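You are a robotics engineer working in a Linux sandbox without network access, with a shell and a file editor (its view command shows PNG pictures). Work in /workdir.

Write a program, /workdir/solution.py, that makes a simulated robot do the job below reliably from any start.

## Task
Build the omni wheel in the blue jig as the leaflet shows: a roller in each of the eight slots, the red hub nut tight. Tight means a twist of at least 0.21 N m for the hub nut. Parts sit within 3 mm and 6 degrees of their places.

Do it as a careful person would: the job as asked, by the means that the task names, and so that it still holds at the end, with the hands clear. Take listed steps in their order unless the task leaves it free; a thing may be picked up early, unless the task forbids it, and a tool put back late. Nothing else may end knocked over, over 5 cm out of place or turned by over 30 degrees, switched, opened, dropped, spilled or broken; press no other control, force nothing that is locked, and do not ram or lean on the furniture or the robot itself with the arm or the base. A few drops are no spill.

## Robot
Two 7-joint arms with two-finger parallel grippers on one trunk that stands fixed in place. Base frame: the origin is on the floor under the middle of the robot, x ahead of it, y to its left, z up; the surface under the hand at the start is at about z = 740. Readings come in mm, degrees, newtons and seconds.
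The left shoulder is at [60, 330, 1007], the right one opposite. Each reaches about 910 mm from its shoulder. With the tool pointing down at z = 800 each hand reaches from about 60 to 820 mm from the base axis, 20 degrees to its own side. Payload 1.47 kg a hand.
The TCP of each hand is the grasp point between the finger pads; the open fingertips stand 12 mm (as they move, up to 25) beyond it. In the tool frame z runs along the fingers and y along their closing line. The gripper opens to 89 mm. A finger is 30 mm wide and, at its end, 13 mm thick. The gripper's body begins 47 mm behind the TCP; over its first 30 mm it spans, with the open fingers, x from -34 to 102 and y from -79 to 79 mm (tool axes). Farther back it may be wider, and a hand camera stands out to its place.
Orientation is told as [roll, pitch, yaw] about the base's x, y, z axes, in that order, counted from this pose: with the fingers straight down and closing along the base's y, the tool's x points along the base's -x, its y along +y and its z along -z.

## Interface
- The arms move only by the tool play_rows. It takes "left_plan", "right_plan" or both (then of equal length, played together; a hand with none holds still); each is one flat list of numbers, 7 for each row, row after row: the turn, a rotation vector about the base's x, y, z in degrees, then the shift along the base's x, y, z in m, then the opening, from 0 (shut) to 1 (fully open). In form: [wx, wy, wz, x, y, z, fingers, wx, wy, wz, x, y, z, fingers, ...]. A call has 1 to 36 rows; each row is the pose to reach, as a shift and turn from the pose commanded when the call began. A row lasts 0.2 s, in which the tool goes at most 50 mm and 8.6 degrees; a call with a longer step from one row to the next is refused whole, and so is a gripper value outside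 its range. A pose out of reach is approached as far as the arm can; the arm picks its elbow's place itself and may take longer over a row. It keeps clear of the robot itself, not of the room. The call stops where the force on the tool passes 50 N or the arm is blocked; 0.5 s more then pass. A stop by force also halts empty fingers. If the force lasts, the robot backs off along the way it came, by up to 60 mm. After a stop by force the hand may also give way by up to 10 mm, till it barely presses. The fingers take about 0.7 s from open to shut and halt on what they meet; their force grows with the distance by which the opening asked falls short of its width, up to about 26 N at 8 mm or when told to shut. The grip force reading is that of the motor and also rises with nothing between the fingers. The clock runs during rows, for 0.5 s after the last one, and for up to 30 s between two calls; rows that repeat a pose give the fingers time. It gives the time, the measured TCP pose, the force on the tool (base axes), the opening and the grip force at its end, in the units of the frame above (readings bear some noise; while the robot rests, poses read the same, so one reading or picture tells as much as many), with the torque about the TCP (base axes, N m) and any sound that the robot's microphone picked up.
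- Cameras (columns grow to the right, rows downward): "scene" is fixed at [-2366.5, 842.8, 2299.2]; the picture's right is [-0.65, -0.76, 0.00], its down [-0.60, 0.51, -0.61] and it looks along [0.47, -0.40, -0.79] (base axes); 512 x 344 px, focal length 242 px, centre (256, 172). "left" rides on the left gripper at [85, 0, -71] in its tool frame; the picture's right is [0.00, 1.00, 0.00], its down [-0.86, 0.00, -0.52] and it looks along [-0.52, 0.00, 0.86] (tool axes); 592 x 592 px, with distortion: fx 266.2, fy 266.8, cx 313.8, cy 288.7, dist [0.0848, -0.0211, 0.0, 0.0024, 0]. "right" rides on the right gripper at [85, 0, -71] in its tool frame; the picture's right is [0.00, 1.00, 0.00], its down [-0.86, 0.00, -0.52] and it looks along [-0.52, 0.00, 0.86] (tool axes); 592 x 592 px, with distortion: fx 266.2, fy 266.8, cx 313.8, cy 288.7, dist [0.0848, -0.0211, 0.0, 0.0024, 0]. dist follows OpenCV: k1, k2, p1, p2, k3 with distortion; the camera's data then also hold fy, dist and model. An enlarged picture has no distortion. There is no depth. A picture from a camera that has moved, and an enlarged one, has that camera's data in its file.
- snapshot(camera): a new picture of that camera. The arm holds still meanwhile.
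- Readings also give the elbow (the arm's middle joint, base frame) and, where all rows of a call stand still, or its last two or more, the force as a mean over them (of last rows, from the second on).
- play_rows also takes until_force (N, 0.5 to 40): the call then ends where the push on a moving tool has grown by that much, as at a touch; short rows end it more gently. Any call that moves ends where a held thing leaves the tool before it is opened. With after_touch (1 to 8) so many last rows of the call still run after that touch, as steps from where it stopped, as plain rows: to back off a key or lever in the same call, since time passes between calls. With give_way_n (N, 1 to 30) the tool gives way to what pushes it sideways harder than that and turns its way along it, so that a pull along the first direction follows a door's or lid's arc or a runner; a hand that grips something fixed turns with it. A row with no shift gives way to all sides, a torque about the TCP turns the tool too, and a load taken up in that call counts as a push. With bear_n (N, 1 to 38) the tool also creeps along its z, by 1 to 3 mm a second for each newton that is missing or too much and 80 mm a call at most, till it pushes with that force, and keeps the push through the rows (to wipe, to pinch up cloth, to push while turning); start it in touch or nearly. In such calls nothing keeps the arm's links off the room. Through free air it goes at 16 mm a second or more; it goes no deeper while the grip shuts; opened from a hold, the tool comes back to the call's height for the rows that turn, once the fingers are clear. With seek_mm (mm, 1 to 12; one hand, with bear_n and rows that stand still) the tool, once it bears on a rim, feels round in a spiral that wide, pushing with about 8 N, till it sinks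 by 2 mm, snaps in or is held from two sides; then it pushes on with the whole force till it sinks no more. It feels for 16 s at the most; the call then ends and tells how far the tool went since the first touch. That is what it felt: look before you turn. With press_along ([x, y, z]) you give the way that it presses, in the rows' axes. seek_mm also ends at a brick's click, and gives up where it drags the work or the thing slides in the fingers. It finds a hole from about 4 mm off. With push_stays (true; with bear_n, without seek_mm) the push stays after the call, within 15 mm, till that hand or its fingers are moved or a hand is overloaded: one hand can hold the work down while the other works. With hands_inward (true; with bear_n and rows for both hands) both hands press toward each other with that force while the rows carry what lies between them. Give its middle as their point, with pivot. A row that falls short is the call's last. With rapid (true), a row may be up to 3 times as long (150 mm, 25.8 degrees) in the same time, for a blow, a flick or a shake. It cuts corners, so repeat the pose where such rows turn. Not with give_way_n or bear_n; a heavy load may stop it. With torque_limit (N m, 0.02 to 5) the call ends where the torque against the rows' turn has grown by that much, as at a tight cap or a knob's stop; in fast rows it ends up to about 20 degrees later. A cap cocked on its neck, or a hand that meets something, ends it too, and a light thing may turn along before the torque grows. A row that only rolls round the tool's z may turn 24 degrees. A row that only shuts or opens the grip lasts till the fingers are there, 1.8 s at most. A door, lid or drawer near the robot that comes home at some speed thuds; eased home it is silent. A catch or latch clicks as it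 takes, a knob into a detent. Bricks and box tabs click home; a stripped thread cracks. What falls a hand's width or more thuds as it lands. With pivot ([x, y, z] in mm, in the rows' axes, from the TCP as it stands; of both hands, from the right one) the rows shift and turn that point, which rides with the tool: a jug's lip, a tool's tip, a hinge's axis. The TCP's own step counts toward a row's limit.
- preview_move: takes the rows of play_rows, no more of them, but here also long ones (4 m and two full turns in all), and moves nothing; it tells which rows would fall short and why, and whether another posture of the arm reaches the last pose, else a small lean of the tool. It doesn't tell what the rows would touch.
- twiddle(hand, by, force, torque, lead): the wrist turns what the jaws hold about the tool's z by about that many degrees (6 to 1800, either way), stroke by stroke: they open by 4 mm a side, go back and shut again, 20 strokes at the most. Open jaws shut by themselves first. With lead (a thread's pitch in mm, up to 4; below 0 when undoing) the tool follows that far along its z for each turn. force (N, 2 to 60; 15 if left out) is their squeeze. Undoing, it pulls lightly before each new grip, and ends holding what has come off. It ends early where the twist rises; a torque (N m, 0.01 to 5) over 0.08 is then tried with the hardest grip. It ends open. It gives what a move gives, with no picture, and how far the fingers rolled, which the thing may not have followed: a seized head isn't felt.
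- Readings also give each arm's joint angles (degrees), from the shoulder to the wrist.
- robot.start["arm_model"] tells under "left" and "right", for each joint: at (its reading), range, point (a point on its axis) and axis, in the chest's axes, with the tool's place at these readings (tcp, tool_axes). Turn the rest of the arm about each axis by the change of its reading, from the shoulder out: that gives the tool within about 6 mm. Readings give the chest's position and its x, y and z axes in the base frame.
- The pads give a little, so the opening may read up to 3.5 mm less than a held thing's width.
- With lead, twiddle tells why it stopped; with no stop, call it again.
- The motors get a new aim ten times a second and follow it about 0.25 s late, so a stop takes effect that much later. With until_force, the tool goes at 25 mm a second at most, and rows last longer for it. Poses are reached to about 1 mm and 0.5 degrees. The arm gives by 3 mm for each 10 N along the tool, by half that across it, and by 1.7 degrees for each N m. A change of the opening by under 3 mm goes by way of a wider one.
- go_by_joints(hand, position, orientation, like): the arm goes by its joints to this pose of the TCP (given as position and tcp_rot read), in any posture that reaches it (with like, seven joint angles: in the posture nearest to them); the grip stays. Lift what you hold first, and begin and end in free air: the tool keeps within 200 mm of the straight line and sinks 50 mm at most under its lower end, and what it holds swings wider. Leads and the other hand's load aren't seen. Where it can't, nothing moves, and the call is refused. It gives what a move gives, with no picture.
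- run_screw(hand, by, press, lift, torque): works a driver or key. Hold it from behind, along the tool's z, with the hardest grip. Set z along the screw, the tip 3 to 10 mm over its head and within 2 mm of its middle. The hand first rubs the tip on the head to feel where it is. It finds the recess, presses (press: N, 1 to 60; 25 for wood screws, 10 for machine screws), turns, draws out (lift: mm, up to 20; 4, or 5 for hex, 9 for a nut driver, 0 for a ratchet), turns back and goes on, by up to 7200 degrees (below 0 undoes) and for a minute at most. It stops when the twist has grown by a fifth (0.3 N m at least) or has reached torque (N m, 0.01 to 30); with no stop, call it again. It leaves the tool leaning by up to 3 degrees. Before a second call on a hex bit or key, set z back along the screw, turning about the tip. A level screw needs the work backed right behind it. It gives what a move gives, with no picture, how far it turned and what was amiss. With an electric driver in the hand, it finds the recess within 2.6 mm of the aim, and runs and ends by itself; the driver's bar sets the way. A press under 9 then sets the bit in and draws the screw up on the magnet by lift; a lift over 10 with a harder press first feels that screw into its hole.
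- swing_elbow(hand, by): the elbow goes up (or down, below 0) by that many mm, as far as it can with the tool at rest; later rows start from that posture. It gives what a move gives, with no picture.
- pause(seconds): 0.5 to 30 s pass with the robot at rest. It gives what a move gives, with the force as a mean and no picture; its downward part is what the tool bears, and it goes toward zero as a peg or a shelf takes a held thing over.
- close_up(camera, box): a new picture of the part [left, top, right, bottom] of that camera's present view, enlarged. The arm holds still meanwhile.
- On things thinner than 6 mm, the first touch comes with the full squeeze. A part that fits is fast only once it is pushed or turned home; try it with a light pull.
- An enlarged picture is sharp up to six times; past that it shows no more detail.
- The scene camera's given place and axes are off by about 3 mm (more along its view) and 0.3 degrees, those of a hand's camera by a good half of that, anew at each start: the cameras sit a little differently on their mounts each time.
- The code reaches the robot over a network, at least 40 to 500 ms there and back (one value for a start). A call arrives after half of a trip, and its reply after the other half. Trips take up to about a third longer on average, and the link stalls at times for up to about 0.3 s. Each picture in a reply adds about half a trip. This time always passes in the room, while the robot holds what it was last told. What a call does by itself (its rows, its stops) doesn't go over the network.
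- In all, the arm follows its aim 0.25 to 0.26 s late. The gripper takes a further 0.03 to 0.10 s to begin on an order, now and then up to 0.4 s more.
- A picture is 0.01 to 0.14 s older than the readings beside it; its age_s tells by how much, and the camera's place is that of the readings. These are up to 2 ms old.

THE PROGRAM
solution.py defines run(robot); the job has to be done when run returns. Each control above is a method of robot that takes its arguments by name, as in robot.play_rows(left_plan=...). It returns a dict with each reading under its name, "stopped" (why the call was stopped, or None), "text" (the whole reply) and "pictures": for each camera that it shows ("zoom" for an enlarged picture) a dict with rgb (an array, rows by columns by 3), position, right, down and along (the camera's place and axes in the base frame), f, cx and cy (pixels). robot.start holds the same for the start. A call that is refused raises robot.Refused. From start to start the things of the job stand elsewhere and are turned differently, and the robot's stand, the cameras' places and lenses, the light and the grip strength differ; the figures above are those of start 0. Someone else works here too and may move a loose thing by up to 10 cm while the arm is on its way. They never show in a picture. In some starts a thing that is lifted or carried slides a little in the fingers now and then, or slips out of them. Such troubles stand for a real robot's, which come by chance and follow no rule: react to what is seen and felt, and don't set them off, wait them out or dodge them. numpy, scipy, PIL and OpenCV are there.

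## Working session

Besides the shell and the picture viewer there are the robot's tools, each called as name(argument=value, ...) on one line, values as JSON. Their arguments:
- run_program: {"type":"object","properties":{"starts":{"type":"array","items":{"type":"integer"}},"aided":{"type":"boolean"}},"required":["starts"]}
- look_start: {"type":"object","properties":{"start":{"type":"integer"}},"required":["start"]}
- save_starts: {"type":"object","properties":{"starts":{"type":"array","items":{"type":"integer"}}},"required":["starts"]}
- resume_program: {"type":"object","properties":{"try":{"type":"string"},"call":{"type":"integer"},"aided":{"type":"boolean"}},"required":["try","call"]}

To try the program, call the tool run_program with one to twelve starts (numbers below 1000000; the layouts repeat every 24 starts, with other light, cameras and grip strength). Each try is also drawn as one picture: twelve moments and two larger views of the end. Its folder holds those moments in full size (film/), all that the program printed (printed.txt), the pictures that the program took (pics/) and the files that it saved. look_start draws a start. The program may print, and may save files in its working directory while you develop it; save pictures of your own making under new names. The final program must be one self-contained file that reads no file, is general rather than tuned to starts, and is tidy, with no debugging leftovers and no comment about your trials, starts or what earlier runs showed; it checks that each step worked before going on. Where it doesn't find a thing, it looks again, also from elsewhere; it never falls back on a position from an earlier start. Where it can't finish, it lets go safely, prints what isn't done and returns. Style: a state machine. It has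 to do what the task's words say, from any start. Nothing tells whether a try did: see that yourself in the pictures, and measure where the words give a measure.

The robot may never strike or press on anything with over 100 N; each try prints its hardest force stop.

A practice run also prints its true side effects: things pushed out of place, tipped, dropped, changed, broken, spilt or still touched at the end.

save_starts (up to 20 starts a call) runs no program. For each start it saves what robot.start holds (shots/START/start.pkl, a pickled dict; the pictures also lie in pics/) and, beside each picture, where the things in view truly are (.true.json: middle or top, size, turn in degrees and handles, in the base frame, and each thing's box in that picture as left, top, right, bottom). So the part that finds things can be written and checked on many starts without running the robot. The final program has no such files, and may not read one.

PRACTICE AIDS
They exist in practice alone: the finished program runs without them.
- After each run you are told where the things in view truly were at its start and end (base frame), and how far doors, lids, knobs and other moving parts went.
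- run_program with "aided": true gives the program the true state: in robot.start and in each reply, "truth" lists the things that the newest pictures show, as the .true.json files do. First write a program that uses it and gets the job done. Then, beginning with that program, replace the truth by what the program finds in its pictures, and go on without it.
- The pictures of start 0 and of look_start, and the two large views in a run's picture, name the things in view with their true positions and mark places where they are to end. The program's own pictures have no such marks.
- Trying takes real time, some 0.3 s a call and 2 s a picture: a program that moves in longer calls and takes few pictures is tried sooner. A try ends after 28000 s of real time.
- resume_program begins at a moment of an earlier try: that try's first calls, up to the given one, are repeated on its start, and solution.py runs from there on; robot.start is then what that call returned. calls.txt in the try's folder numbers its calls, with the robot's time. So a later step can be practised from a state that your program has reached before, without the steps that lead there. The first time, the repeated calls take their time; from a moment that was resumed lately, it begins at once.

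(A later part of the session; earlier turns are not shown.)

```bash
cd /workdir && cat dev/p5_bench.py
```

```text
# ---------------------------------------------------------------- what is known of the bench

FLAT = np.array([3.0, 3.0, 0.3, 0.0, 0.0, 3.0])
LOOSE = np.array([3.0, 3.0, 2.5, 0.0, 0.0, 3.0])
FREE = np.array([3.0, 3.0, 3.0, 3.0, 3.0, 3.0])


def identify(view, shape, guess, reach, spread=FLAT, blockers=()):
    """Looks for an upright thing near a guess. Returns its pose and how well it matches."""
    turns = np.arange(-6.0, 6.1, 2.0) if shape in (JIG, RACK) else np.arange(0.0, shape.period, 5.0)
    rough = search(view, shape, turned(guess, turns), grid_of(reach, 1.5), blockers, blur=0.9)
    return fit(view, shape, rough, spread, blockers, (2.5, 1.6, 1.0, 0.6))


def along_sight(eye, place, top, other_top):
    """Where a thing of another height stands, if its top is seen in the same direction."""
    share = (top - other_top) / (eye[2] - place[2] - top)
    return place + pose(*share * (place[:2] - eye[:2]))


def roller_near(view, seat, blockers, reach=2.0):
    """Looks for an upright roller near a seat. Returns its pose and how well it matches."""
    rough = search(view, ROLLER, [seat], grid_of(reach, 0.7), blockers)
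    return fit(view, ROLLER, rough, [1.5, 1.5, 0.3, 1.5, 0.0, 2.0], blockers)


def lies_flat(part):
    return part[2] < TABLE + 3 and tilt_of(part) < 3


class Bench:
    """Where the things of the job were last seen.

    wheel, cover and nut are the poses of the lower plate, the upper plate and the nut once they
    are built in; until then they are among the loose parts. Rollers are those that stand ready
    to be taken, strays those that lie otherwise.
    """
    SURE = {JIG: 0.6, LOWER: 0.45, UPPER: 0.5, NUT: 0.45, RACK: 0.55}

    def __init__(self, room):
        self.room = room
        self.jig = self.wheel = self.cover = self.nut = None
        self.filled = set()
        self.forget()

    def forget(self):
        self.loose, self.racks, self.rollers, self.strays = {}, [], [], []
        self.bare = np.zeros(BenchMap.GRID.shape[:2], bool)

    def seated_rollers(self):
        return [(ROLLER, wheel_seat(self.wheel, slot)) for slot in self.filled]

    def things(self):
        known = [(JIG, self.jig), (LOWER, self.wheel), (UPPER, self.cover), (NUT, self.nut), *self.loose.items()]
        known += [(RACK, p) for p in self.racks] + [(ROLLER, p) for p in self.rollers + self.strays]
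        return [(shape, p) for shape, p in known if p is not None] + self.seated_rollers()

    def around(self, place):
        """The things that may hide a roller at a place."""
        return [(shape, p) for shape, p in self.things() if 8.0 * (shape is ROLLER) <= apart(p, place) < shape.radius + 60]

    def needed(self):
        """The part that is to be built in next."""
        if self.wheel is None:
            return LOWER
        if self.cover is None:
            return ROLLER if len(self.filled) < 8 else UPPER
        return NUT if self.nut is None else None

    def lacks(self, shape):
        return {JIG: self.jig is None,
                RACK: len(self.racks) < 2 and len(self.filled) < 8,
                ROLLER: len(self.filled) + len(self.rollers) + len(self.strays) < 8,
                LOWER: self.wheel is None, UPPER: self.cover is None, NUT: self.nut is None,
                None: False}[shape] and shape not in self.loose

    def taken(self, place):
        """Whether a thing that is already known lies there."""
        offsets = [np.abs(to_local(rack, place[:3])[:2]) for rack in self.racks]
        return (any(np.all(offset < [RACK_HALF + 10, RACK_SIDE + 5]) for offset in offsets)
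                or any(apart(place, p) < 25 for shape, p in self.things() if shape is not ROLLER))

    def scan(self, hand, view):
        """Checks, each in a close-up, what might be one of the lacking things in a wide view."""
        chart = BenchMap(view, 10.0)
        self.bare |= chart.bare()
        for kinds in ((JIG,), (RACK,), (LOWER, UPPER), (NUT,)):
            for guess in chart.candidates(kinds[0]) if any(map(self.lacks, kinds)) else ():
                slant = np.degrees(np.arctan2(apart(guess, view.eye), view.eye[2] - TABLE))
                if (not any(map(self.lacks, kinds)) or guess[0] > 920 or slant > 52 or self.taken(guess)
                        or self.room.hidden_by_leaflet(view.eye, guess)):
                    continue
                close = hand.look(raised(guess, kinds[0].top), kinds[0].radius + 18)
                fits = [(shape, *identify(close, shape, along_sight(view.eye, guess, kinds[0].top, shape.top),
                                          12.0, LOOSE)) for shape in kinds]
                shape, found, quality = max(fits, key=lambda f: f[2] * (abs(f[1][2] - TABLE) < 7))
                dbg('scan', hand.name, shape.name, guess[:2], found, [round(f[2], 2) for f in fits])  # DBG
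                keep(close, [(shape, found)], 'scan')  # DBG
                if quality > self.SURE[shape] and abs(found[2] - TABLE) < 7 and self.lacks(shape):
                    self.note(shape, found, close, chart.white)
        self.chart_tops()

    def note(self, shape, found, view, white):
        place = np.r_[found[:2], TABLE, found[3:]]
        if shape is JIG:
            self.jig = place
        elif shape is not RACK:
            self.loose[shape] = place
        else:
            self.racks.append(place)
            self.rollers += [rack_seat(place, index) for index in range(len(RACK_SEATS))
                             if tyre_darkness(view, rack_seat(found, index), white, [(RACK, found)]) > 0.5]

    def lift(self, shape):
        """Notes that a loose part has left its place."""
        place = self.loose.pop(shape)
        self.bare |= np.linalg.norm(BenchMap.GRID[..., :2] - place[:2], axis=-1) < shape.radius + 10
        self.chart_tops()

    def chart_tops(self):
        """Tells the room how high things stand; what is neither known nor bare counts as tall."""
        if self.jig is None:
            return
        tops = np.full(self.bare.shape, TABLE)
        for shape, p in self.things():
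            window = BenchMap.window(p, 1.2 * max(shape.radius, BOARD_HALF * (shape is JIG)))
            levels = np.arange(TABLE + 0.4, p[2] + shape.height + shape.radius * np.sin(np.radians(tilt_of(p))), 1.0)
            columns = BenchMap.GRID[window][:, :, None] + lattice([0], [0], levels)
            inside = shape.contains(to_local(p, columns))
            tops[window] = np.maximum(tops[window], np.max(inside * (levels + 0.6), axis=-1))
        unknown = ~self.bare & ~maximum_filter(tops > TABLE, 7)
        unknown = cv2.morphologyEx(unknown.astype(np.uint8), cv2.MORPH_OPEN, np.ones((9, 9)))
        self.room.set_tops(np.where(maximum_filter(unknown, 5), np.maximum(tops, Room.UNKNOWN_TOP), tops))

    def free_spots(self, radius, near):
        """Places on bare table, the nearest first."""
        free = (self.room.tops <= TABLE).astype(np.uint8)
        clearance = cv2.distanceTransform(free, cv2.DIST_L2, 5) * BenchMap.STEP
        spots = lattice(np.arange(540.0, 780.0, 12), np.arange(-480.0, 480.0, 12), [TABLE], [0], [0], [0])
        spots = spots[(clearance[BenchMap.cells(spots)] > radius) & ~self.room.meets_leaflet(spots[:, :3], radius)]
        return sorted(spots, key=lambda spot: apart(spot, near))


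# ---------------------------------------------------------------- planning grasps

HOVER = 42.0
LEANS = np.arange(0.0, 37.0, 6.0)


def reachable(hand, p, width):
    return hand.can_take(p, width) and hand.can_take(raised(p, HOVER), width)


def upright_grasp(shape, part, yaw, pitch):
    """The hand's pose on a plate or the nut; a leaning hand has the part near its lower corner."""
    side = -1.0 if pitch < 0 else 1.0
    corner = side * (15.0 if pitch == 0 else 8.0) * heading(yaw) + [0, 0, shape.grip_height]
    facing = pose(pitch=pitch, yaw=yaw)
    facing[:3] = corner - to_base(facing, [15.0 * side, 0, -finger_length(shape.grip_width)])
    return compose(pose_of(part[:3], tipped_to(axes_of(part)[:, 2])), facing)


def plan_grasp(hands, shape, part, leans, target=None):
    """The least leaning grasp of a plate or the nut, as (hand, yaw, pitch); None if there is none.

    With a target, the hand must be able to set the part there, with some freedom to turn it.
    """
    width = shape.grip_width + 16
    for lean in leans:
        options = []
        for hand, pitch in itertools.product(hands, sorted({lean, -lean})):
            if target is not None and sum(reachable(hand, upright_grasp(shape, target, yaw, pitch), width)
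                                          for yaw in np.arange(0.0, 360.0, 15.0)) < 7:
                continue
            for yaw in np.arange(0.0, 360.0, 10.0):
                p = upright_grasp(shape, part, yaw, pitch)
                if reachable(hand, p, width):
                    crowding = max(0.0, hand.room.intrusion(p, width + 3)) if shape is NUT else 0.0
                    cost = hand.effort(p) + abs(hand.twist(p) - 180) / 8 + tilt_of(p) + 20 * crowding
                    options += [(cost, hand, yaw, pitch)] if crowding < 3 else []
        if options:
            return min(options, key=lambda option: option[0])[1:]
    return None


def handiest(hand, poses):
    """Of the poses that a hand can take with its load, the most convenient; None if there is none."""
    poses = [p for p in poses if reachable(hand, p, hand.load.width + 12)]
    return min(poses, key=lambda p: hand.effort(p) + abs(hand.twist(p) - 180) / 6, default=None)


def resting_pose(hand, spot, pitch):
    """The hand's pose, at a pitch, that sets its load down on a spot; None if there is none."""
    load, poses = hand.load, []
    for yaw in np.arange(0.0, 360.0, 15.0):
        p = pose(pitch=pitch, yaw=yaw)
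        p[:2] = spot[:2] - compose(p, load.hold)[:2]
        p[2] = TABLE - min(load.bottom(p), to_base(p, finger_points(load.width))[:, 2].min() - 0.5)
        along_edge = load.shape is not ROLLER or abs(axes_of(compose(p, load.hold))[1, 1]) < 0.45
        poses += [p] if along_edge else []
    return handiest(hand, poses)


def roller_hold(lean):
    """Where in the fingers a roller must sit, so that they clear its seat at this lean."""
    shift = np.clip(lean, -8.0, 8.0)
    depth = (3.8 + (15 - abs(shift)) * np.sin(np.radians(abs(lean)))) / np.cos(np.radians(lean))
    return pose(x=shift, z=-finger_length(ROLLER.grip_width) - depth)


def roller_grasp(seat, hold, stance):
    """The hand's pose for a roller in a seat; the stance is (turn, roll, pitch)."""
    turn, roll, pitch = stance
    hand = compose(compose(pose(*seat[:3], yaw=seat[5] + turn), pose(roll=roll)), pose(pitch=pitch))
    return compose(hand, pose(*-hold[:3]))


def roller_stances(hand, seat, lean, most_roll):
    """The gentlest stance, for each way round, in which a hand reaches a seat."""
    hold, found = roller_hold(lean), []
    tries = sorted(itertools.product(np.arange(-most_roll, most_roll + 1, 2.0), np.linspace(0, lean, 1 + int(abs(lean) / 4))),
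                   key=lambda t: 5 * abs(t[0]) + abs(t[1]))
    for turn in (0.0, 180.0):
        for roll, pitch in tries:
            if reachable(hand, roller_grasp(seat, hold, (turn, roll, pitch)), 22.0):
                found.append((turn, roll, pitch))
                break
    return found


class Transfer:
    """One roller's way from where it is to a slot, with the stances at both ends."""
    LEANS = (0.0, 8.0, 12.0, 16.0, 20.0, 24.0)

    def __init__(self, hand, source, slot, lean, taking, setting):
        self.hand, self.source, self.slot = hand, source, slot
        self.hold, self.taking, self.setting = roller_hold(lean), taking, setting

    @classmethod
    def plan(cls, hand, sources, slots, wheel):
        """The easiest transfer from one of the sources to one of the slots; None if there is none."""
        for size in cls.LEANS:
            options = []
            for lean in {size, -size}:
                ends = [(slot, stance, hand.wound(roller_grasp(wheel_seat(wheel, slot), roller_hold(lean), stance)))
                        for slot in slots for stance in roller_stances(hand, wheel_seat(wheel, slot), lean, 2)]
                for source in sources if ends else ():
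                    for taking in roller_stances(hand, source, lean, 2 + 2 * int(size / 12)):
                        start = hand.wound(roller_grasp(source, roller_hold(lean), taking))
                        for slot, setting, end in ends:
                            cost = (hand.effort(start) + abs(end[5] - start[5]) / 6 - hand.side * -source[1] / 10
                                    + 6 * (abs(taking[1]) + abs(setting[1])))
                            options.append((cost, cls(hand, source, slot, lean, taking, setting)))
            if options:
                return min(options, key=lambda option: option[0])[1]
        return None
```

```bash
cd /workdir && cat dev/p6_job.py
```

```text
# ---------------------------------------------------------------- the job

State = enum.Enum("State", "SURVEY CALIBRATE INSPECT SEARCH TIDY RESCUE TAKE_LOWER SET_LOWER TAKE_ROLLER SET_ROLLER "
                           "TAKE_UPPER SET_UPPER TAKE_NUT START_NUT TIGHTEN LOOSEN CHECK_NUT RECOVER LEAVE END")


class Job:
    """The state machine. Each state is a method that returns the next state."""
    MOST_TROUBLES = 4
    VANTAGES = [pose(540, 170, 1080, 0, -10, 10), pose(610, 40, 1020, 0, 0, -10), pose(610, 380, 1020, 0, 0, 30),
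                pose(660, 200, 980, 0, -5, 90), pose(560, 100, 980, 0, 0, 150)]
    THREAD_PITCH, TWIST, TEST_TWIST = 1.75, 0.32, 0.26

    def __init__(self, robot):
        self.robot, self.room = robot, Room()
        self.hands = [Hand(robot, name, self.room) for name in ("left", "right")]
        self.bench = Bench(self.room)
        self.hand = self.hands[0]
        self.transfer = self.lost_at = None
        self.inspected = self.tight = False
        self.troubles = 0

    def run(self):
        state = State.SURVEY
        while state is not State.END:
            dbg('STATE', state.name, CALLS[0])  # DBG
            try:
                self.bench.chart_tops()
                state = getattr(self, state.name.lower())()
            except (Trouble, self.robot.Refused) as trouble:
                print(f"{state.name}: {trouble}")
                dbg('TROUBLE', trouble)  # DBG
                self.troubles += 1
                state = State.END if self.troubles > self.MOST_TROUBLES + 3 else State.RECOVER
        undone = self.undone()
        print("Not done: " + ", ".join(undone) if undone else "The wheel is built and its nut is tight.")

    def undone(self):
        bench = self.bench
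        steps = [("the lower plate", bench.wheel is not None),
                 (f"{8 - len(bench.filled)} of the rollers", len(bench.filled) == 8),
                 ("the upper plate", bench.cover is not None), ("the hub nut", bench.nut is not None),
                 ("tightening the nut", self.tight)]
        return [name for name, done in steps if not done]

    def next_step(self):
        bench, shape = self.bench, self.bench.needed()
        if any(hand.jig is None for hand in self.hands):
            return State.CALIBRATE
        if shape is not ROLLER and bench.lacks(shape):
            return State.SEARCH
        if shape in bench.loose and not lies_flat(bench.loose[shape]):
            return State.TIDY
        if bench.wheel is not None and not self.inspected:
            return State.INSPECT
        if shape is ROLLER:
            return State.RESCUE if bench.strays else State.SEARCH if bench.lacks(ROLLER) else State.TAKE_ROLLER
        return {LOWER: State.TAKE_LOWER, UPPER: State.TAKE_UPPER, NUT: State.TAKE_NUT,
                None: State.LEAVE if self.tight else State.TIGHTEN}[shape]

    def use(self, hand):
        """Clears the bench for one hand."""
        for other in self.hands:
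            if other is not hand or not hand.settled():
                other.park()
        self.hand = hand
        return hand

    def nearest_hand(self, place):
        return max(self.hands, key=lambda hand: hand.slack(pose(*place[:2], TABLE + 80)) + 8 * (hand is self.hand))

    # ---- looking round

    def look_round(self):
        """Yields wide views of the bench from one place after another, each with its hand."""
        for vantage, hand in itertools.product(self.VANTAGES[1:], self.hands):
            self.use(hand).opening = Hand.OPEN
            hand.travel(vantage * [1, hand.side, 1, 1, 1, hand.side])
            yield hand, hand.snapshot()

    def survey(self):
        bench = self.bench
        for hand in self.hands:
            vantage = self.VANTAGES[0] * [1, hand.side, 1, 1, 1, hand.side]
            hand.opening = Hand.OPEN
            if hand.pose[2] < TABLE + 220:
                hand.travel(vantage)
                hand.settle()
            else:
                hand.take_posture(vantage)
        views = [hand.snapshot() for hand in self.hands]
        leaflet = find_leaflet([BenchMap(view, 1.0) for view in views])
        self.room.leaflet = self.room.leaflet if leaflet is None else leaflet
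        dbg('leaflet', leaflet)  # DBG
        bench.forget()
        self.inspected = False
        for hand, view in zip(self.hands, views):
            bench.scan(hand, view)
        more = self.look_round()
        while bench.lacks(JIG) or bench.lacks(RACK):
            sight = next(more, None)
            if sight is None:
                raise Trouble("the jig is not found" if bench.lacks(JIG) else "a rack is not found")
            bench.scan(*sight)
        return self.next_step()

    def calibrate(self):
        """Each hand looks at the jig from several sides, to learn how its camera is mounted."""
        jig = self.bench.jig
        hand = self.use(min((hand for hand in self.hands if hand.jig is None), key=lambda h: h.slack(raised(jig, 80))))
        top = raised(jig, JIG_TOP)
        options = hand.viewpoints(top, 175.0) or hand.viewpoints(top, 260.0)
        sightings = []
        for k in np.linspace(0, len(options) - 1, 4).astype(int) if options else ():
            hand.travel(options[k])
            view = hand.look(top, 36.0)
            found, quality = identify(view, JIG, jig, 9.0, LOOSE)
            if quality > Bench.SURE[JIG]:
                sightings.append((view, found))
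        if len(sightings) < 3:
            raise Trouble(f"the {hand.name} camera does not make out the jig")
        found, mount, quality = fit_mount(sightings, JIG, jig, [5, 5, 0.05, 0, 0, 3])
        dbg('calibrate', hand.name, found, mount, quality)  # DBG
        if quality < 0.6:
            raise Trouble(f"the {hand.name} camera's views of the jig disagree")
        hand.jig, hand.mount, self.bench.jig = found, mount, found
        return self.next_step()

    def measure_wheel(self, view, spread=FLAT):
        """Fits the lower plate in the jig, where it has some play."""
        bench, rollers = self.bench, self.bench.seated_rollers()
        guess = np.r_[bench.wheel[:2], TABLE + JIG_TOP - FOOT, 0, 0, bench.wheel[5]]
        guess = search(view, LOWER, turned(guess, np.arange(-4.5, 4.6, 1.5)), grid_of(2.0, 1.0), rollers)
        found, quality = fit(view, LOWER, guess, spread, rollers)
        dbg('wheel', self.hand.name, found, round(quality, 2))  # DBG
        keep(view, [(LOWER, found)], 'wheel')  # DBG
        if quality < 0.4 or abs(found[2] - guess[2]) > 3.0 or tilt_of(found) > 3.0:
            raise Trouble("the lower plate is not seen seated in the jig")
        bench.wheel = found

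    def roller_seated(self, view, slot):
        seat = wheel_seat(self.bench.wheel, slot)
        found, quality = roller_near(view, seat, self.bench.around(seat))
        dbg('seated', slot, to_local(seat, found[:3]), wrap(found[3:] - seat[3:]), round(quality, 2))  # DBG
        keep(view, [(ROLLER, found)], f'seated{slot}')  # DBG
        return quality > 0.55 and np.all(np.abs(to_local(seat, found[:3])[:2]) < [2.0, 2.6])

    def measure_cover(self, view):
        """Whether the upper plate lies on the lower one, slot over slot."""
        bench, target = self.bench, raised(self.bench.wheel, LOWER_TOP)
        rollers = bench.seated_rollers()
        guess = search(view, UPPER, turned(target, np.arange(-4.5, 4.6, 1.5)), grid_of(2.0, 1.0), rollers)
        found, quality = fit(view, UPPER, guess, FREE, rollers)
        dbg('cover', found, target, round(quality, 2))  # DBG
        keep(view, [(UPPER, found)], 'cover')  # DBG
        if quality < 0.45 or abs(found[2] - target[2]) > 2.0 or tilt_of(found) > 2.5:
            return False
        bench.wheel[:2], bench.cover = found[:2], found
        return True

    def inspect(self):
        """Looks at what is built so far."""
        bench, top = self.bench, raised(self.bench.wheel, LOWER_TOP)
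        hand = self.use(self.nearest_hand(top))
        hand.opening = 60.0
        hand.look_down_on(top)
        view = hand.look(top, 62.0)
        if bench.cover is None:
            self.measure_wheel(view)
            bench.filled = {slot for slot in range(8) if self.roller_seated(view, slot)}
        elif not self.measure_cover(view) and bench.nut is None:
            bench.cover = None
            raise Trouble("the upper plate has left its place")
        self.inspected = True
        return self.next_step()

    def search(self):
        shape = self.bench.needed()
        for hand, view in self.look_round():
            self.bench.scan(hand, view)
            if not self.bench.lacks(shape):
                return self.next_step()
        raise Trouble(f"the {shape.name} is not found")

    # ---- plates and nut

    def pick(self, shape, hand, yaw, pitch):
        """Picks up a plate or the nut, after a last look from just above it."""
        part = self.bench.loose[shape]
        self.use(hand).opening = shape.grip_width + 16
        hand.travel(raised(upright_grasp(shape, part, yaw, pitch), HOVER))
        view = hand.look(to_base(part, [0, 0, shape.top]), shape.radius + 12)
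        found, quality = identify(view, shape, part, 7.0) if lies_flat(part) else fit(view, shape, part, FREE)
        dbg('pick', shape.name, part, found, round(quality, 2))  # DBG
        keep(view, [(shape, found)], 'pick')  # DBG
        if quality < Bench.SURE[shape]:
            raise Trouble(f"the {shape.name} is not where it was")
        grasp = upright_grasp(shape, found, yaw, pitch)
        load = Load(shape, compose(inverse(grasp), found), shape.grip_width)
        hand.take(load, grasp, max(14.0, shape.top + 10 - shape.grip_height))
        hand.rise(15.0)
        self.bench.lift(shape)

    def put_down(self):
        """Sets the load on bare table, as upright as can be and where it is easy to take again."""
        hand, shape = self.hand, self.hand.load.shape
        takers = [h for h in self.hands if h.slack(raised(self.bench.jig, 110)) > 0] or self.hands
        spots = [spot for spot in self.bench.free_spots(max(shape.radius + 6, 42.0), hand.pose)
                 if max(h.slack(raised(spot, 110)) for h in takers) > 20]
        level = np.clip(hand.load.level_pitch(), -LEANS[-1], LEANS[-1])
        goals = (resting_pose(hand, spot, pitch) for pitch in (level, level / 2, 0.0, level + 12, level - 12)
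                 for spot in spots)
        goal = next((goal for goal in goals if goal is not None), None)
        if goal is None:
            raise Trouble(f"there is no room to set down the {shape.name}")
        hand.travel(raised(goal, 30.0))
        hand.feel(raised(goal, -8.0), 2.5, 3.0)
        place = compose(hand.pose, hand.load.hold)
        hand.release(6.0)
        hand.rise(HOVER)
        return place

    def tidy(self):
        """Moves the next part to where it lies flat and within easy reach."""
        shape = self.bench.needed()
        grasp = plan_grasp(self.hands, shape, self.bench.loose[shape], LEANS)
        if grasp is None:
            raise Trouble(f"the {shape.name} is out of reach")
        self.pick(shape, *grasp)
        self.hand.measure_load()
        place = self.put_down()
        self.bench.loose[shape] = pose(*place[:2], TABLE, yaw=place[5])
        return self.next_step()

    def fetch(self, shape, target, leans):
        """Picks up a part with a hand that can bring it to a target. Returns whether there was one."""
        grasp = plan_grasp(self.hands, shape, self.bench.loose[shape], leans, target)
        dbg('fetch', shape.name, grasp and (grasp[0].name, *grasp[1:]))  # DBG
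        if grasp is not None:
            self.pick(shape, *grasp)
        return grasp is not None

    def lower_onto(self, target, turns, hover, entry, seeking):
        """Brings the load down on a target, turned by one of the turns. Returns how far above it that ended.

        The load is measured at the hover height; from the entry height on it may meet something.
        """
        hand = self.hand

        def goal():
            best = handiest(hand, [compose(p, inverse(hand.load.hold)) for p in turned(target, turns)])
            if best is None:
                raise Trouble(f"the {hand.name} hand cannot bring the {hand.load.shape.name} to its place")
            return best

        hand.travel(raised(goal(), hover))
        hand.measure_load()
        end = goal()
        if apart(hand.aim, end) + abs(wrap(hand.aim[5] - end[5])) > 4:
            hand.travel(raised(end, hover))
        hand.move(raised(end, entry + 5), 12.0)
        hand.feel(raised(end, -2.5), 4.0, 2.0)
        if seeking and hand.pose[2] > end[2] + 2.0 and hand.holds():
            hand.seek(6.0)
        if end[2] + 1.5 < hand.pose[2] < end[2] + entry - 2.5 and hand.holds():
            hand.feel(raised(hand.aim, end[2] - 2.5 - hand.aim[2]), 8.0, 2.0)
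        dbg('lowered', compose(hand.pose, hand.load.hold), 'target', target, hand.force)  # DBG
        if not hand.holds():
            raise Trouble(f"the {hand.load.shape.name} has left the fingers")
        return hand.pose[2] - end[2]

    def take_lower(self):
        return State.SET_LOWER if self.fetch(LOWER, raised(self.bench.jig, JIG_TOP - FOOT), LEANS) else State.TIDY

    def set_lower(self):
        """The square foot under the plate cannot be seen, so both ways that it may stand are tried."""
        hand = self.hand
        target = raised(hand.jig, JIG_TOP - FOOT)
        turns = np.arange(0.0, 360.0, 90.0)
        if not any(self.lower_onto(target, turns + 45.0 * k, 35.0, FOOT, seeking=k > 1) < 3.0 for k in range(6)):
            raise Trouble("the lower plate's foot does not enter the jig")
        self.bench.wheel = compose(hand.pose, hand.load.hold)
        hand.release(8.0)
        hand.rise(55.0)
        try:
            self.measure_wheel(hand.look(raised(self.bench.wheel, LOWER_TOP), 60.0), FREE)
        except Trouble:
            self.bench.wheel = None
            raise
        self.inspected = True
        return self.next_step()

    # ---- rollers

    def plan_transfer(self):
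        """A roller's way to an empty slot; where one hand cannot go all the way, the other takes over."""
        bench = self.bench
        empty = [slot for slot in range(8) if slot not in bench.filled]
        hands = sorted(self.hands, key=lambda hand: -min(hand.slack(raised(p, 30)) for p in bench.rollers))
        for hand in hands:
            transfer = Transfer.plan(hand, bench.rollers, empty, bench.wheel)
            if transfer:
                return transfer
        refillable = [slot for slot in bench.filled if Transfer.plan(hands[0], bench.rollers, [slot], bench.wheel)]
        transfer = Transfer.plan(hands[1], [wheel_seat(bench.wheel, slot) for slot in refillable], empty, bench.wheel)
        if transfer is None:
            raise Trouble("no hand can bring a roller to an empty slot")
        return transfer

    def take_roller(self):
        bench = self.bench
        transfer = self.transfer = self.plan_transfer()
        hand, source = self.use(transfer.hand), transfer.source
        dbg('transfer', hand.name, source, transfer.slot, transfer.hold, transfer.taking, transfer.setting)  # DBG
        hand.opening = ROLLER.grip_width + 9
        hand.travel(raised(roller_grasp(source, transfer.hold, transfer.taking), HOVER))
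        view = hand.look(source, 30.0)
        found, quality = roller_near(view, source, bench.around(source), 5.0)
        dbg('roller', source, found, round(quality, 2))  # DBG
        keep(view, [(ROLLER, found)], 'roller')  # DBG
        if quality < 0.55:
            raise Trouble("the roller is not where it was")
        bench.rollers = [p for p in bench.rollers if apart(p, source) > 10]
        bench.filled = {slot for slot in bench.filled if apart(wheel_seat(bench.wheel, slot), source) > 10}
        grasp = roller_grasp(found, transfer.hold, transfer.taking)
        hand.take(Load(ROLLER, transfer.hold, ROLLER.grip_width), grasp, 14.0)
        hand.load.hold *= [1, 0, 1, 0, 0, 0]
        hand.move(raised(hand.aim, 18.0), 8.0)
        return State.SET_ROLLER

    def set_roller(self):
        bench, transfer, hand = self.bench, self.transfer, self.hand

        def seat():
            return wheel_seat(bench.wheel, transfer.slot)

        def goal():
            return roller_grasp(seat(), hand.load.hold, transfer.setting)

        for _ in range(3):
            hand.travel(raised(goal(), 26.0))
            picture = hand.close_up(seat(), 55.0)
            hand.measure_load(picture)
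            self.measure_wheel(hand.view_of(picture))
            hand.move(raised(goal(), 18.0), 8.0)
            hand.feel(raised(goal(), -0.7), 4.0, 2.0)
            dbg('set', to_local(seat(), to_base(hand.pose, hand.load.hold[:3])), hand.force)  # DBG
            if hand.pose[2] - goal()[2] < 1.8:
                break
        else:
            raise Trouble("the roller does not go down into its slot")
        hand.release(2.5)
        hand.rise(HOVER)
        bench.filled.add(transfer.slot)
        view = hand.look(seat(), 50.0)
        self.measure_wheel(view)
        if not self.roller_seated(view, transfer.slot):
            bench.filled.remove(transfer.slot)
            raise Trouble("the roller is not seen seated in its slot")
        self.inspected = len(bench.filled) < 8
        return self.next_step()

    # ---- closing the wheel

    def take_upper(self):
        return State.SET_UPPER if self.fetch(UPPER, raised(self.bench.wheel, LOWER_TOP), LEANS) else State.TIDY

    def set_upper(self):
        hand, target = self.hand, raised(self.bench.wheel, LOWER_TOP)
        turns, entry = np.arange(0.0, 360.0, 45.0), STUD_TOP - LOWER_TOP
        if not any(self.lower_onto(target, turns, entry + 9, entry, seeking=k > 0) < 1.8 for k in range(3)):
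            raise Trouble("the upper plate does not go down on the rollers")
        hand.release(4.0)
        hand.rise(55.0)
        if not self.measure_cover(hand.look(raised(target, UPPER_TOP), 60.0)):
            raise Trouble("the upper plate is not seen lying on the lower one")
        return self.next_step()

    def take_nut(self):
        return State.START_NUT if self.fetch(NUT, raised(self.bench.wheel, STUD_TOP), [0.0]) else State.TIDY

    def start_nut(self):
        hand, target = self.hand, raised(self.bench.wheel, STUD_TOP - 2.3)
        turns = np.arange(0.0, 360.0, 10.0)
        if not any(self.lower_onto(target, turns, 12.0, 3.0, seeking=False) < 1.4 for _ in range(4)):
            raise Trouble("the hub nut does not go onto the stud")
        self.bench.nut = compose(hand.pose, hand.load.hold)
        self.turn_nut(360.0, self.THREAD_PITCH, self.TWIST)
        return State.TIGHTEN

    def turn_nut(self, angle, lead, twist):
        """Turns the nut, down for angles above 0. Returns whether it met that twist."""
        hand = self.hand
        hand.load = None
        hand.read(self.robot.twiddle(hand=hand.name, by=angle, lead=lead, torque=twist))
        hand.rebase()
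        dbg('twiddle', hand.pose, hand.width, hand.reply['text'].split('\n')[-4:])  # DBG
        hand.opening = NUT.grip_width + 16
        return "torque" in (hand.reply["stopped"] or "")

    def measure_nut(self):
        """Finds the nut on the stud. Returns the gap between it and the hub."""
        bench = self.bench
        view = self.hand.look(raised(bench.nut, NUT_TOP), 30.0)
        seated = pose(*bench.wheel[:2], bench.wheel[2] + LOWER_TOP + HUB_TOP)
        shifts = lattice([-1, 0, 1], [-1, 0, 1], np.arange(-1.0, 15.0, 0.7))
        guess = search(view, NUT, turned(seated, np.arange(0.0, 30.0, 5.0)), shifts)
        found, quality = fit(view, NUT, guess, [0.6, 0.6, 2.0, 1.0, 1.0, 5.0])
        dbg('nut', found, round(quality, 2), 'gap', round(found[2] - seated[2], 2))  # DBG
        keep(view, [(NUT, found)], 'nut')  # DBG
        if quality < 0.4:
            bench.nut = None
            raise Trouble("the hub nut is not seen on the stud")
        bench.nut = found
        return found[2] - seated[2]

    def reach_for_nut(self):
        """Puts the open fingers round the nut, with the wrist in the middle of its turn. Returns the gap."""
        nut = self.bench.nut
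        hand = self.use(self.nearest_hand(nut))
        hand.opening = NUT.grip_width + 16
        yaw = hand.bearing(nut) + 180 * hand.side
        if apart(hand.pose, nut) > 10:
            hand.travel(raised(upright_grasp(NUT, nut * [1, 1, 1, 0, 0, 1], yaw, 0.0), 20.0))
        gap = self.measure_nut()
        nut = self.bench.nut * [1, 1, 1, 0, 0, 1]
        grasp = hand.wound(upright_grasp(NUT, nut, yaw + wrap(nut[5] - yaw, NUT.period), 0.0))
        hand.follow(np.array([hand.aim, np.r_[grasp[:2], max(grasp[2], hand.aim[2]), grasp[3:]], grasp]))
        return gap

    def tighten(self):
        gaps = []
        for _ in range(9):
            gaps.append(self.reach_for_nut())
            if len(gaps) > 2 and gaps[-3] - gaps[-1] < 1.0 and gaps[-1] > 2.0:
                print("The hub nut does not go down its thread.")
                return State.LOOSEN
            if self.turn_nut(720.0, self.THREAD_PITCH, self.TWIST):
                return State.CHECK_NUT
        raise Trouble("the hub nut does not get tight")

    def check_nut(self):
        """The nut must lie on the hub and stand a test twist."""
        if self.reach_for_nut() > 2.0:
            print("The hub nut binds before it reaches the hub.")
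            return State.LOOSEN
        hand = self.hand
        hand.set_opening(0.0)
        stopped = hand.play(np.linspace(hand.aim, hand.aim - pose(yaw=20.0), 31)[1:], torque_limit=self.TEST_TWIST)
        self.tight = "torque" in (stopped or "")
        hand.set_opening(NUT.grip_width + 16)
        hand.rise(40.0 if self.tight else 1.0)
        return self.next_step()

    def loosen(self):
        """Takes the nut off again, for a new start."""
        for _ in range(5):
            self.reach_for_nut()
            self.turn_nut(-720.0, -self.THREAD_PITCH, 2 * self.TWIST)
            hand = self.hand
            if hand.width < NUT.grip_width + 2:
                hand.opening = 0.0
                hold = pose(z=-finger_length(NUT.grip_width) - NUT.grip_height)
                hand.load, self.bench.nut = Load(NUT, hold, NUT.grip_width), None
                hand.rise(12.0)
                raise Trouble("the hub nut had to be taken off again")
        raise Trouble("the hub nut does not come off")

    # ---- after trouble, and at the end

    def recover(self):
        """Frees the hands, setting down what they hold, and takes stock."""
        hand = self.hand
        hand.read(self.robot.pause(seconds=1.0))
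        hand.rebase()
        self.lost_at = hand.pose.copy()
        if hand.holds():
            hand.rise(max(0.0, hand.lift_needed(hand.aim)))
            self.put_down()
        else:
            hand.load = None
            if hand.width > 3:
                hand.set_opening(hand.width + 6)
            hand.rise(max(0.0, hand.lift_needed(hand.aim)))
        return State.SURVEY if self.troubles < self.MOST_TROUBLES else State.LEAVE

    def leave(self):
        for hand in sorted(self.hands, key=lambda hand: hand is self.hand):
            hand.park()
        return State.END


def run(robot):
    robot = Counting(robot)  # DBG
    Job(robot).run()
```

```bash
cd /workdir && cat dev/dbg.py dev/t.py dev/ed.py dev/lg.sh; cat /tmp/x.py; dev/mk.sh; ls runs | tail -20
```

```text
import pickle, sys, time as _time  # DBG
_LOG = []  # DBG
def dbg(*a):  # DBG
    with open('log.txt', 'a') as f, np.printoptions(precision=2, suppress=True, linewidth=200): print(*a, file=f)  # DBG
def trace(hand, goal, error, reply, options):  # DBG
    text = [l[:200] for l in reply['text'].split('\n') if not l.startswith(('time', 'left_', 'right_', 'chest', 'left joints', 'right joints'))]  # DBG
    dbg(f"  #{CALLS[0]} {reply['time']:.1f} {hand.name[0]}", goal.round(1), 'err', error.round(1), 'F', hand.force, 'T', reply[hand.name + '_torque'], 'w', hand.width, 'J', [int(v) for v in reply[hand.name + '_joint angles'][:6]], options or '', text or '')  # DBG
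CALLS = [0]  # DBG
class Counting:  # DBG
    def __init__(self, robot): self._r = robot; self.start = robot.start; self.Refused = robot.Refused  # DBG
    def __getattr__(self, name):  # DBG
        def call(**kw):  # DBG
            CALLS[0] += 1  # DBG
            out = getattr(self._r, name)(**kw)  # DBG
            for k, p in out.get('pictures', {}).items():  # DBG
                p['call'] = CALLS[0]  # DBG
            if out.get('truth'): TRUTH[:] = [out['truth']]  # DBG
            return out  # DBG
        return call  # DBG
TRUTH = []  # DBG
KEPT = []  # DBG
def keep(view, items, tag):  # DBG
    KEPT.append((CALLS[0], tag))  # DBG
    im = view.rgb.astype(np.uint8)[..., ::-1].copy()  # DBG
    for sh, p in items:  # DBG
        e = visible_edges(view, sh, p)  # DBG
        for u in view.project(to_base(p, e[:, :3])): cv2.circle(im, tuple(int(v) for v in np.round(u * 16)), 12, (0, 255, 0), -1, cv2.LINE_AA, 4)  # DBG
    cv2.imwrite(f'k{CALLS[0]:04d}_{tag}.jpg', im)  # DBG
import sys,pickle,json,os; sys.path.insert(0,'/workdir/dev')
import geo
from geo import load,save
for f in sorted(os.listdir('/workdir/dev')):
    if f.startswith('p') and f[1].isdigit() and f.endswith('.py'): exec(compile(open('/workdir/dev/'+f).read(),f,'exec'))
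np.set_printoptions(linewidth=200,suppress=True,precision=2)
def draw(view,items,blockers=(),zoom=1):
    im=cv2.resize(view.rgb.astype(np.uint8),None,fx=zoom,fy=zoom,interpolation=cv2.INTER_CUBIC)
    for sh,p in items:
        e=visible_edges(view,sh,p,blockers)
        for u in view.project(to_base(p,e[:,:3])): cv2.circle(im,tuple(np.round(((u+.5)*zoom-.5)*16).astype(int)),14,(0,255,0),-1,cv2.LINE_AA,4)
    return im
import glob
def sub(a, b):
    hits = [f for f in sorted(glob.glob('/workdir/dev/p[1-9]_*.py')) if a in open(f).read()]
    assert len(hits) == 1 and open(hits[0]).read().count(a) == 1, (hits, a[:80])
    s = open(hits[0]).read(); open(hits[0], 'w').write(s.replace(a, b))
def span(a, b, new):
    hits = [f for f in sorted(glob.glob('/workdir/dev/p[1-9]_*.py')) if a in open(f).read()]
    assert len(hits) == 1 and open(hits[0]).read().count(a) == 1, (hits, a[:80])
    s = open(hits[0]).read(); i = s.index(a); j = s.index(b, i + 1) if b else len(s)
    open(hits[0], 'w').write(s[:i] + new + s[j:])
#!/bin/bash
# lg.sh RUN PATTERN BEFORE AFTER
grep -m${5:-1} -B${3:-10} -A${4:-2} -E "$2" /workdir/runs/$1/log.txt | sed 's/  */ /g; s/np.float64//g; s/ T \[[^]]*\]//; s/; the commanded pose.*//; s/ J \[[^]]*\]//' | cut -c1-230

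def _set_roller(self):
    transfer, hand = self.transfer, self.transfer.hand
    n = len(self.filled)
    goal = hand.wound(roller_grasp(wheel_seat(self.wheel, transfer.slot), hand.load.hold, transfer.setting))
    height, pace = [(88, 36), (62, 18)][n % 2]
    level = TABLE + height + 13.85 - hand.load.hold[2]
    hand.move(raised(hand.aim, level - hand.aim[2]))
    goal[2] = level
    count = int(max(apart(goal, hand.aim) / pace, abs(goal[5] - hand.aim[5]) / 8)) + 2
    poses = np.linspace(hand.aim, goal, count)[1:][:34]
    k = int(RNG.integers(0, max(1, len(poses) - 1)))
    rows, start = [], axes_of(hand.aim).T
    for i, p in enumerate(poses):
        turn = Rotation.from_matrix(axes_of(p) @ start).as_rotvec(degrees=True)
        rows += [*turn, *(p[:3] - hand.aim[:3]) / 1000, 0.0 if i < k else 0.2]
    reply = self.robot.play_rows(**{hand.name + "_plan": [float(v) for v in rows]})
    hand.read(reply); hand.rebase(); hand.load = None; hand.opening = 89
    at = poses[min(k, len(poses) - 1)]
    hand.travel(pose(560, -120, 1010, 0, 0, -10))
    r = self.robot.pause(seconds=3)
    out = self.robot.snapshot(camera=hand.name)
    sc = self.robot.snapshot(camera='scene')
    dbg('DROP', n, height, pace, at, 'heard' in reply['text'], [l for l in r['text'].split('\n') if 'heard' in l])
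    for t in out.get('truth', []):
        if 'roller' in str(t).lower(): dbg('   T', t)
    pickle.dump((out, hand.pose, hand.width, hand.mount, np.median(hand.offsets, axis=0), sc.get('truth')), open(f'drop{n}.pkl', 'wb'))
    self.filled.add(transfer.slot)
    return State.TAKE_ROLLER if len(self.filled) < 8 else State.LEAVE
RNG = np.random.default_rng(1)
Job.set_roller = _set_roller
_mw = Job.measure_wheel
007_start11
008_start0
009_start0
010_start0
011_start0
012_start0
013_start0
014_start1
014_start2
014_start3
014_start4
014_start5
014_start6
015_start0
015_start3
016_start19
016_start2
016_start4
016_start5
016_start6
```

run_program(starts=[2,6,3,16,21,23])

```text
start 2: the program ran to its end; ended at 622 s after 209 calls; force stops 0; side effects: none; picture: runs/017_start2/film.png
truly, at the start (base frame, mm): lower spoke plate middle [569.0, 221.0, 766.0], turned 165.0 degrees; upper spoke plate middle [551.0, 35.0, 748.0], turned -123.0 degrees; wheel roller middle [570.0, -146.0, 761.0], turned 9.0 degrees; wheel roller middle [577.0, -189.0, 761.0], turned 9.0 degrees; wheel roller middle [584.0, -232.0, 761.0], turned 9.0 degrees; wheel roller middle [592.0, -276.0, 761.0], turned 9.0 degrees; wheel roller middle [713.0, -113.0, 761.0], turned 14.0 degrees; wheel roller middle [723.0, -156.0, 761.0], turned 14.0 degrees; wheel roller middle [734.0, -198.0, 761.0], turned 14.0 degrees; wheel roller middle [745.0, -241.0, 761.0], turned 14.0 degrees; hub nut middle [742.0, 308.0, 746.0], turned 101.0 degrees; roller rack middle [581.0, -211.0, 751.0], turned -81.0 degrees; roller rack middle [729.0, -177.0, 751.0], turned -76.0 degrees
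truly, at the end (base frame, mm): lower spoke plate middle [680.0, 0.0, 789.0], turned 178.0 degrees; upper spoke plate middle [680.0, 0.0, 794.0], turned -137.0 degrees; wheel roller middle [679.0, -42.0, 783.0], turned -3.0 degrees; wheel roller middle [649.0, -29.0, 783.0], turned -46.0 degrees; wheel roller middle [681.0, 41.0, 783.0], turned -2.0 degrees; wheel roller middle [710.0, 28.0, 783.0], turned -47.0 degrees; wheel roller middle [651.0, 30.0, 783.0], turned 44.0 degrees; wheel roller middle [638.0, 1.0, 783.0], turned 89.0 degrees; wheel roller middle [709.0, -31.0, 783.0], turned 43.0 degrees; wheel roller middle [722.0, -2.0, 783.0], turned 88.0 degrees; hub nut middle [680.0, 0.0, 808.0], turned -14.0 degrees; ball dish middle [770.0, 920.0, 749.0], turned -90.0 degrees
The wheel is built and its nut is tight.

start 6: the program ran to its end; ended at 544 s after 209 calls; force stops 0; side effects: none; picture: runs/017_start6/film.png
truly, at the start (base frame, mm): lower spoke plate middle [604.0, -56.0, 766.0], turned 177.0 degrees; upper spoke plate middle [651.0, 181.0, 748.0], turned -162.0 degrees; wheel roller middle [642.0, -243.0, 761.0], turned -4.0 degrees; wheel roller middle [639.0, -287.0, 761.0], turned -4.0 degrees; wheel roller middle [636.0, -330.0, 761.0], turned -4.0 degrees; wheel roller middle [633.0, -374.0, 761.0], turned -4.0 degrees; wheel roller middle [727.0, -149.0, 761.0], turned 24.0 degrees; wheel roller middle [745.0, -189.0, 761.0], turned 24.0 degrees; wheel roller middle [763.0, -229.0, 761.0], turned 24.0 degrees; wheel roller middle [781.0, -269.0, 761.0], turned 24.0 degrees; hub nut middle [804.0, 24.0, 746.0], turned 49.0 degrees; roller rack middle [638.0, -309.0, 751.0], turned -94.0 degrees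; orange ball middle [714.0, 339.0, 765.0], turned -160.0 degrees
truly, at the end (base frame, mm): lower spoke plate middle [680.0, -50.0, 789.0], turned 178.0 degrees; upper spoke plate middle [680.0, -51.0, 794.0], turned 89.0 degrees; wheel roller middle [678.0, -92.0, 783.0], turned -1.0 degrees; wheel roller middle [649.0, -79.0, 783.0], turned -46.0 degrees; wheel roller middle [638.0, -49.0, 783.0], turned 88.0 degrees; wheel roller middle [709.0, -81.0, 783.0], turned 43.0 degrees; wheel roller middle [651.0, -20.0, 783.0], turned 43.0 degrees; wheel roller middle [681.0, -9.0, 783.0], turned -2.0 degrees; wheel roller middle [722.0, -52.0, 783.0], turned 87.0 degrees; hub nut middle [680.0, -50.0, 808.0], turned 15.0 degrees; ball dish middle [770.0, 870.0, 749.0], turned -90.0 degrees
The wheel is built and its nut is tight.

start 3: the program ran to its end; ended at 748 s after 237 calls; force stops 0; side effects: none; picture: runs/017_start3/film.png
truly, at the start (base frame, mm): lower spoke plate middle [638.0, -67.0, 766.0], turned 85.0 degrees; upper spoke plate middle [802.0, -72.0, 748.0], turned -116.0 degrees; wheel roller middle [606.0, -271.0, 761.0], turned -16.0 degrees; wheel roller middle [594.0, -314.0, 761.0], turned -16.0 degrees; wheel roller middle [582.0, -356.0, 761.0], turned -16.0 degrees; wheel roller middle [569.0, -398.0, 761.0], turned -16.0 degrees; wheel roller middle [747.0, -355.0, 761.0], turned 3.0 degrees; wheel roller middle [749.0, -399.0, 761.0], turned 3.0 degrees; wheel roller middle [751.0, -443.0, 761.0], turned 3.0 degrees; wheel roller middle [753.0, -487.0, 761.0], turned 3.0 degrees; roller rack middle [588.0, -335.0, 751.0], turned -106.0 degrees; roller rack middle [750.0, -421.0, 751.0], turned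 -87.0 degrees
truly, at the end (base frame, mm): lower spoke plate middle [680.0, -150.0, 789.0], turned 178.0 degrees; upper spoke plate middle [680.0, -150.0, 794.0], turned -92.0 degrees; wheel roller middle [678.0, -192.0, 783.0], turned -2.0 degrees; wheel roller middle [682.0, -108.0, 783.0], turned -2.0 degrees; wheel roller middle [649.0, -178.0, 783.0], turned -47.0 degrees; wheel roller middle [711.0, -122.0, 783.0], turned -46.0 degrees; wheel roller middle [651.0, -120.0, 783.0], turned 43.0 degrees; wheel roller middle [709.0, -181.0, 783.0], turned 43.0 degrees; wheel roller middle [638.0, -148.0, 783.0], turned -93.0 degrees; wheel roller middle [722.0, -151.0, 783.0], turned 88.0 degrees; hub nut middle [680.0, -150.0, 808.0], turned 27.0 degrees; ball dish middle [770.0, 770.0, 749.0], turned -90.0 degrees; roller rack middle [587.0, -335.0, 751.0], turned -106.0 degrees; roller rack middle [750.0, -421.0, 751.0], turned -87.0 degrees
TIDY: the hub nut is not where it was
The wheel is built and its nut is tight.

start 16: the program ran to its end; ended at 749 s after 253 calls; force stops 0; side effects: none; picture: runs/017_start16/film.png
truly, at the start (base frame, mm): lower spoke plate middle [802.0, -38.0, 766.0], turned -133.0 degrees; upper spoke plate middle [616.0, 214.0, 748.0], turned -22.0 degrees; wheel roller middle [631.0, -158.0, 761.0], turned -7.0 degrees; wheel roller middle [626.0, -202.0, 761.0], turned -7.0 degrees; wheel roller middle [620.0, -245.0, 761.0], turned -7.0 degrees; wheel roller middle [615.0, -289.0, 761.0], turned -7.0 degrees; wheel roller middle [724.0, -184.0, 761.0], turned 5.0 degrees; wheel roller middle [728.0, -227.0, 761.0], turned 5.0 degrees; wheel roller middle [732.0, -271.0, 761.0], turned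 5.0 degrees; wheel roller middle [736.0, -315.0, 761.0], turned 5.0 degrees; hub nut middle [602.0, 339.0, 746.0], turned -9.0 degrees; roller rack middle [623.0, -224.0, 751.0], turned -97.0 degrees; roller rack middle [730.0, -250.0, 751.0], turned -85.0 degrees
truly, at the end (base frame, mm): lower spoke plate middle [680.0, 0.0, 789.0], turned 178.0 degrees; upper spoke plate middle [680.0, 0.0, 794.0], turned -2.0 degrees; wheel roller middle [679.0, -42.0, 783.0], turned -2.0 degrees; wheel roller middle [650.0, -29.0, 783.0], turned -47.0 degrees; wheel roller middle [638.0, 1.0, 783.0], turned -92.0 degrees; wheel roller middle [722.0, -1.0, 783.0], turned 88.0 degrees; wheel roller middle [651.0, 30.0, 783.0], turned 43.0 degrees; wheel roller middle [709.0, -30.0, 783.0], turned 43.0 degrees; wheel roller middle [681.0, 42.0, 783.0], turned -2.0 degrees; wheel roller middle [710.0, 28.0, 783.0], turned -47.0 degrees; hub nut middle [680.0, 0.0, 808.0], turned -38.0 degrees; ball dish middle [770.0, 920.0, 749.0], turned -90.0 degrees
SET_LOWER: the right arm did not get through: stopped in row 10 (right hand): the held thing left the tool; the commanded pose is now the measured one
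SET_UPPER: the left arm did not get through: stopped in row 11 (left hand): the held thing left the tool; the commanded pose is now the measured one
The wheel is built and its nut is tight.

start 21: the program ran to its end; ended at 856 s after 310 calls; force stops 0; side effects: none; picture: runs/017_start21/film.png
truly, at the start (base frame, mm): lower spoke plate middle [812.0, -38.0, 766.0], turned 89.0 degrees; upper spoke plate middle [598.0, 29.0, 748.0], turned -170.0 degrees; wheel roller middle [527.0, -140.0, 761.0], turned 3.0 degrees; wheel roller middle [529.0, -184.0, 761.0], turned 3.0 degrees; wheel roller middle [532.0, -228.0, 761.0], turned 3.0 degrees; wheel roller middle [535.0, -272.0, 761.0], turned 3.0 degrees; wheel roller middle [727.0, -226.0, 761.0], turned 26.0 degrees; wheel roller middle [746.0, -265.0, 761.0], turned 26.0 degrees; wheel roller middle [766.0, -305.0, 761.0], turned 26.0 degrees; wheel roller middle [785.0, -344.0, 761.0], turned 26.0 degrees; hub nut middle [706.0, 207.0, 746.0], turned -35.0 degrees; roller rack middle [531.0, -207.0, 751.0], turned -87.0 degrees; orange ball middle [704.0, 291.0, 765.0], turned 179.0 degrees; ball dish middle [704.0, 291.0, 749.0], turned -86.0 degrees; roller rack middle [756.0, -285.0, 751.0], turned -64.0 degrees
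truly, at the end (base frame, mm): lower spoke plate middle [680.0, -100.0, 789.0], turned -92.0 degrees; upper spoke plate middle [680.0, -100.0, 794.0], turned 177.0 degrees; wheel roller middle [679.0, -142.0, 783.0], turned -2.0 degrees; wheel roller middle [682.0, -59.0, 783.0], turned -2.0 degrees; wheel roller middle [649.0, -129.0, 783.0], turned -48.0 degrees; wheel roller middle [711.0, -72.0, 783.0], turned -47.0 degrees; wheel roller middle [709.0, -131.0, 783.0], turned 43.0 degrees; wheel roller middle [652.0, -70.0, 783.0], turned 43.0 degrees; wheel roller middle [638.0, -99.0, 783.0], turned 87.0 degrees; wheel roller middle [722.0, -102.0, 783.0], turned 88.0 degrees; hub nut middle [680.0, -100.0, 808.0], turned 23.0 degrees; ball dish middle [770.0, 820.0, 749.0], turned -90.0 degrees
SET_LOWER: the lower plate's foot does not enter the jig
SET_UPPER: the right arm did not get through: stopped in row 8 (right hand): the held thing left the tool; the commanded pose is now the measured one
The wheel is built and its nut is tight.

start 23: the program ran to its end; ended at 691 s after 230 calls; force stops 0; side effects: none; picture: runs/017_start23/film.png
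truly, at the start (base frame, mm): lower spoke plate middle [597.0, -11.0, 766.0], turned -99.0 degrees; upper spoke plate middle [797.0, -105.0, 748.0], turned -87.0 degrees; wheel roller middle [545.0, -172.0, 761.0], turned 35.0 degrees; wheel roller middle [570.0, -208.0, 761.0], turned 35.0 degrees; wheel roller middle [596.0, -244.0, 761.0], turned 35.0 degrees; wheel roller middle [621.0, -280.0, 761.0], turned 35.0 degrees; wheel roller middle [761.0, -251.0, 761.0], turned 10.0 degrees; wheel roller middle [769.0, -295.0, 761.0], turned 10.0 degrees; wheel roller middle [777.0, -338.0, 761.0], turned 10.0 degrees; wheel roller middle [784.0, -381.0, 761.0], turned 10.0 degrees; hub nut middle [780.0, 86.0, 746.0], turned 13.0 degrees; roller rack middle [583.0, -227.0, 751.0], turned -55.0 degrees
truly, at the end (base frame, mm): lower spoke plate middle [680.0, -100.0, 789.0], turned -92.0 degrees; upper spoke plate middle [680.0, -100.0, 794.0], turned -92.0 degrees; wheel roller middle [651.0, -70.0, 783.0], turned 43.0 degrees; wheel roller middle [709.0, -130.0, 783.0], turned 44.0 degrees; wheel roller middle [638.0, -99.0, 783.0], turned 88.0 degrees; wheel roller middle [649.0, -129.0, 783.0], turned -47.0 degrees; wheel roller middle [681.0, -58.0, 783.0], turned -2.0 degrees; wheel roller middle [679.0, -142.0, 783.0], turned -2.0 degrees; wheel roller middle [711.0, -72.0, 783.0], turned -47.0 degrees; wheel roller middle [722.0, -102.0, 783.0], turned -91.0 degrees; hub nut middle [680.0, -100.0, 808.0], turned 37.0 degrees; ball dish middle [770.0, 820.0, 749.0], turned -90.0 degrees
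TAKE_UPPER: the upper plate is not where it was
The wheel is built and its nut is tight.
```

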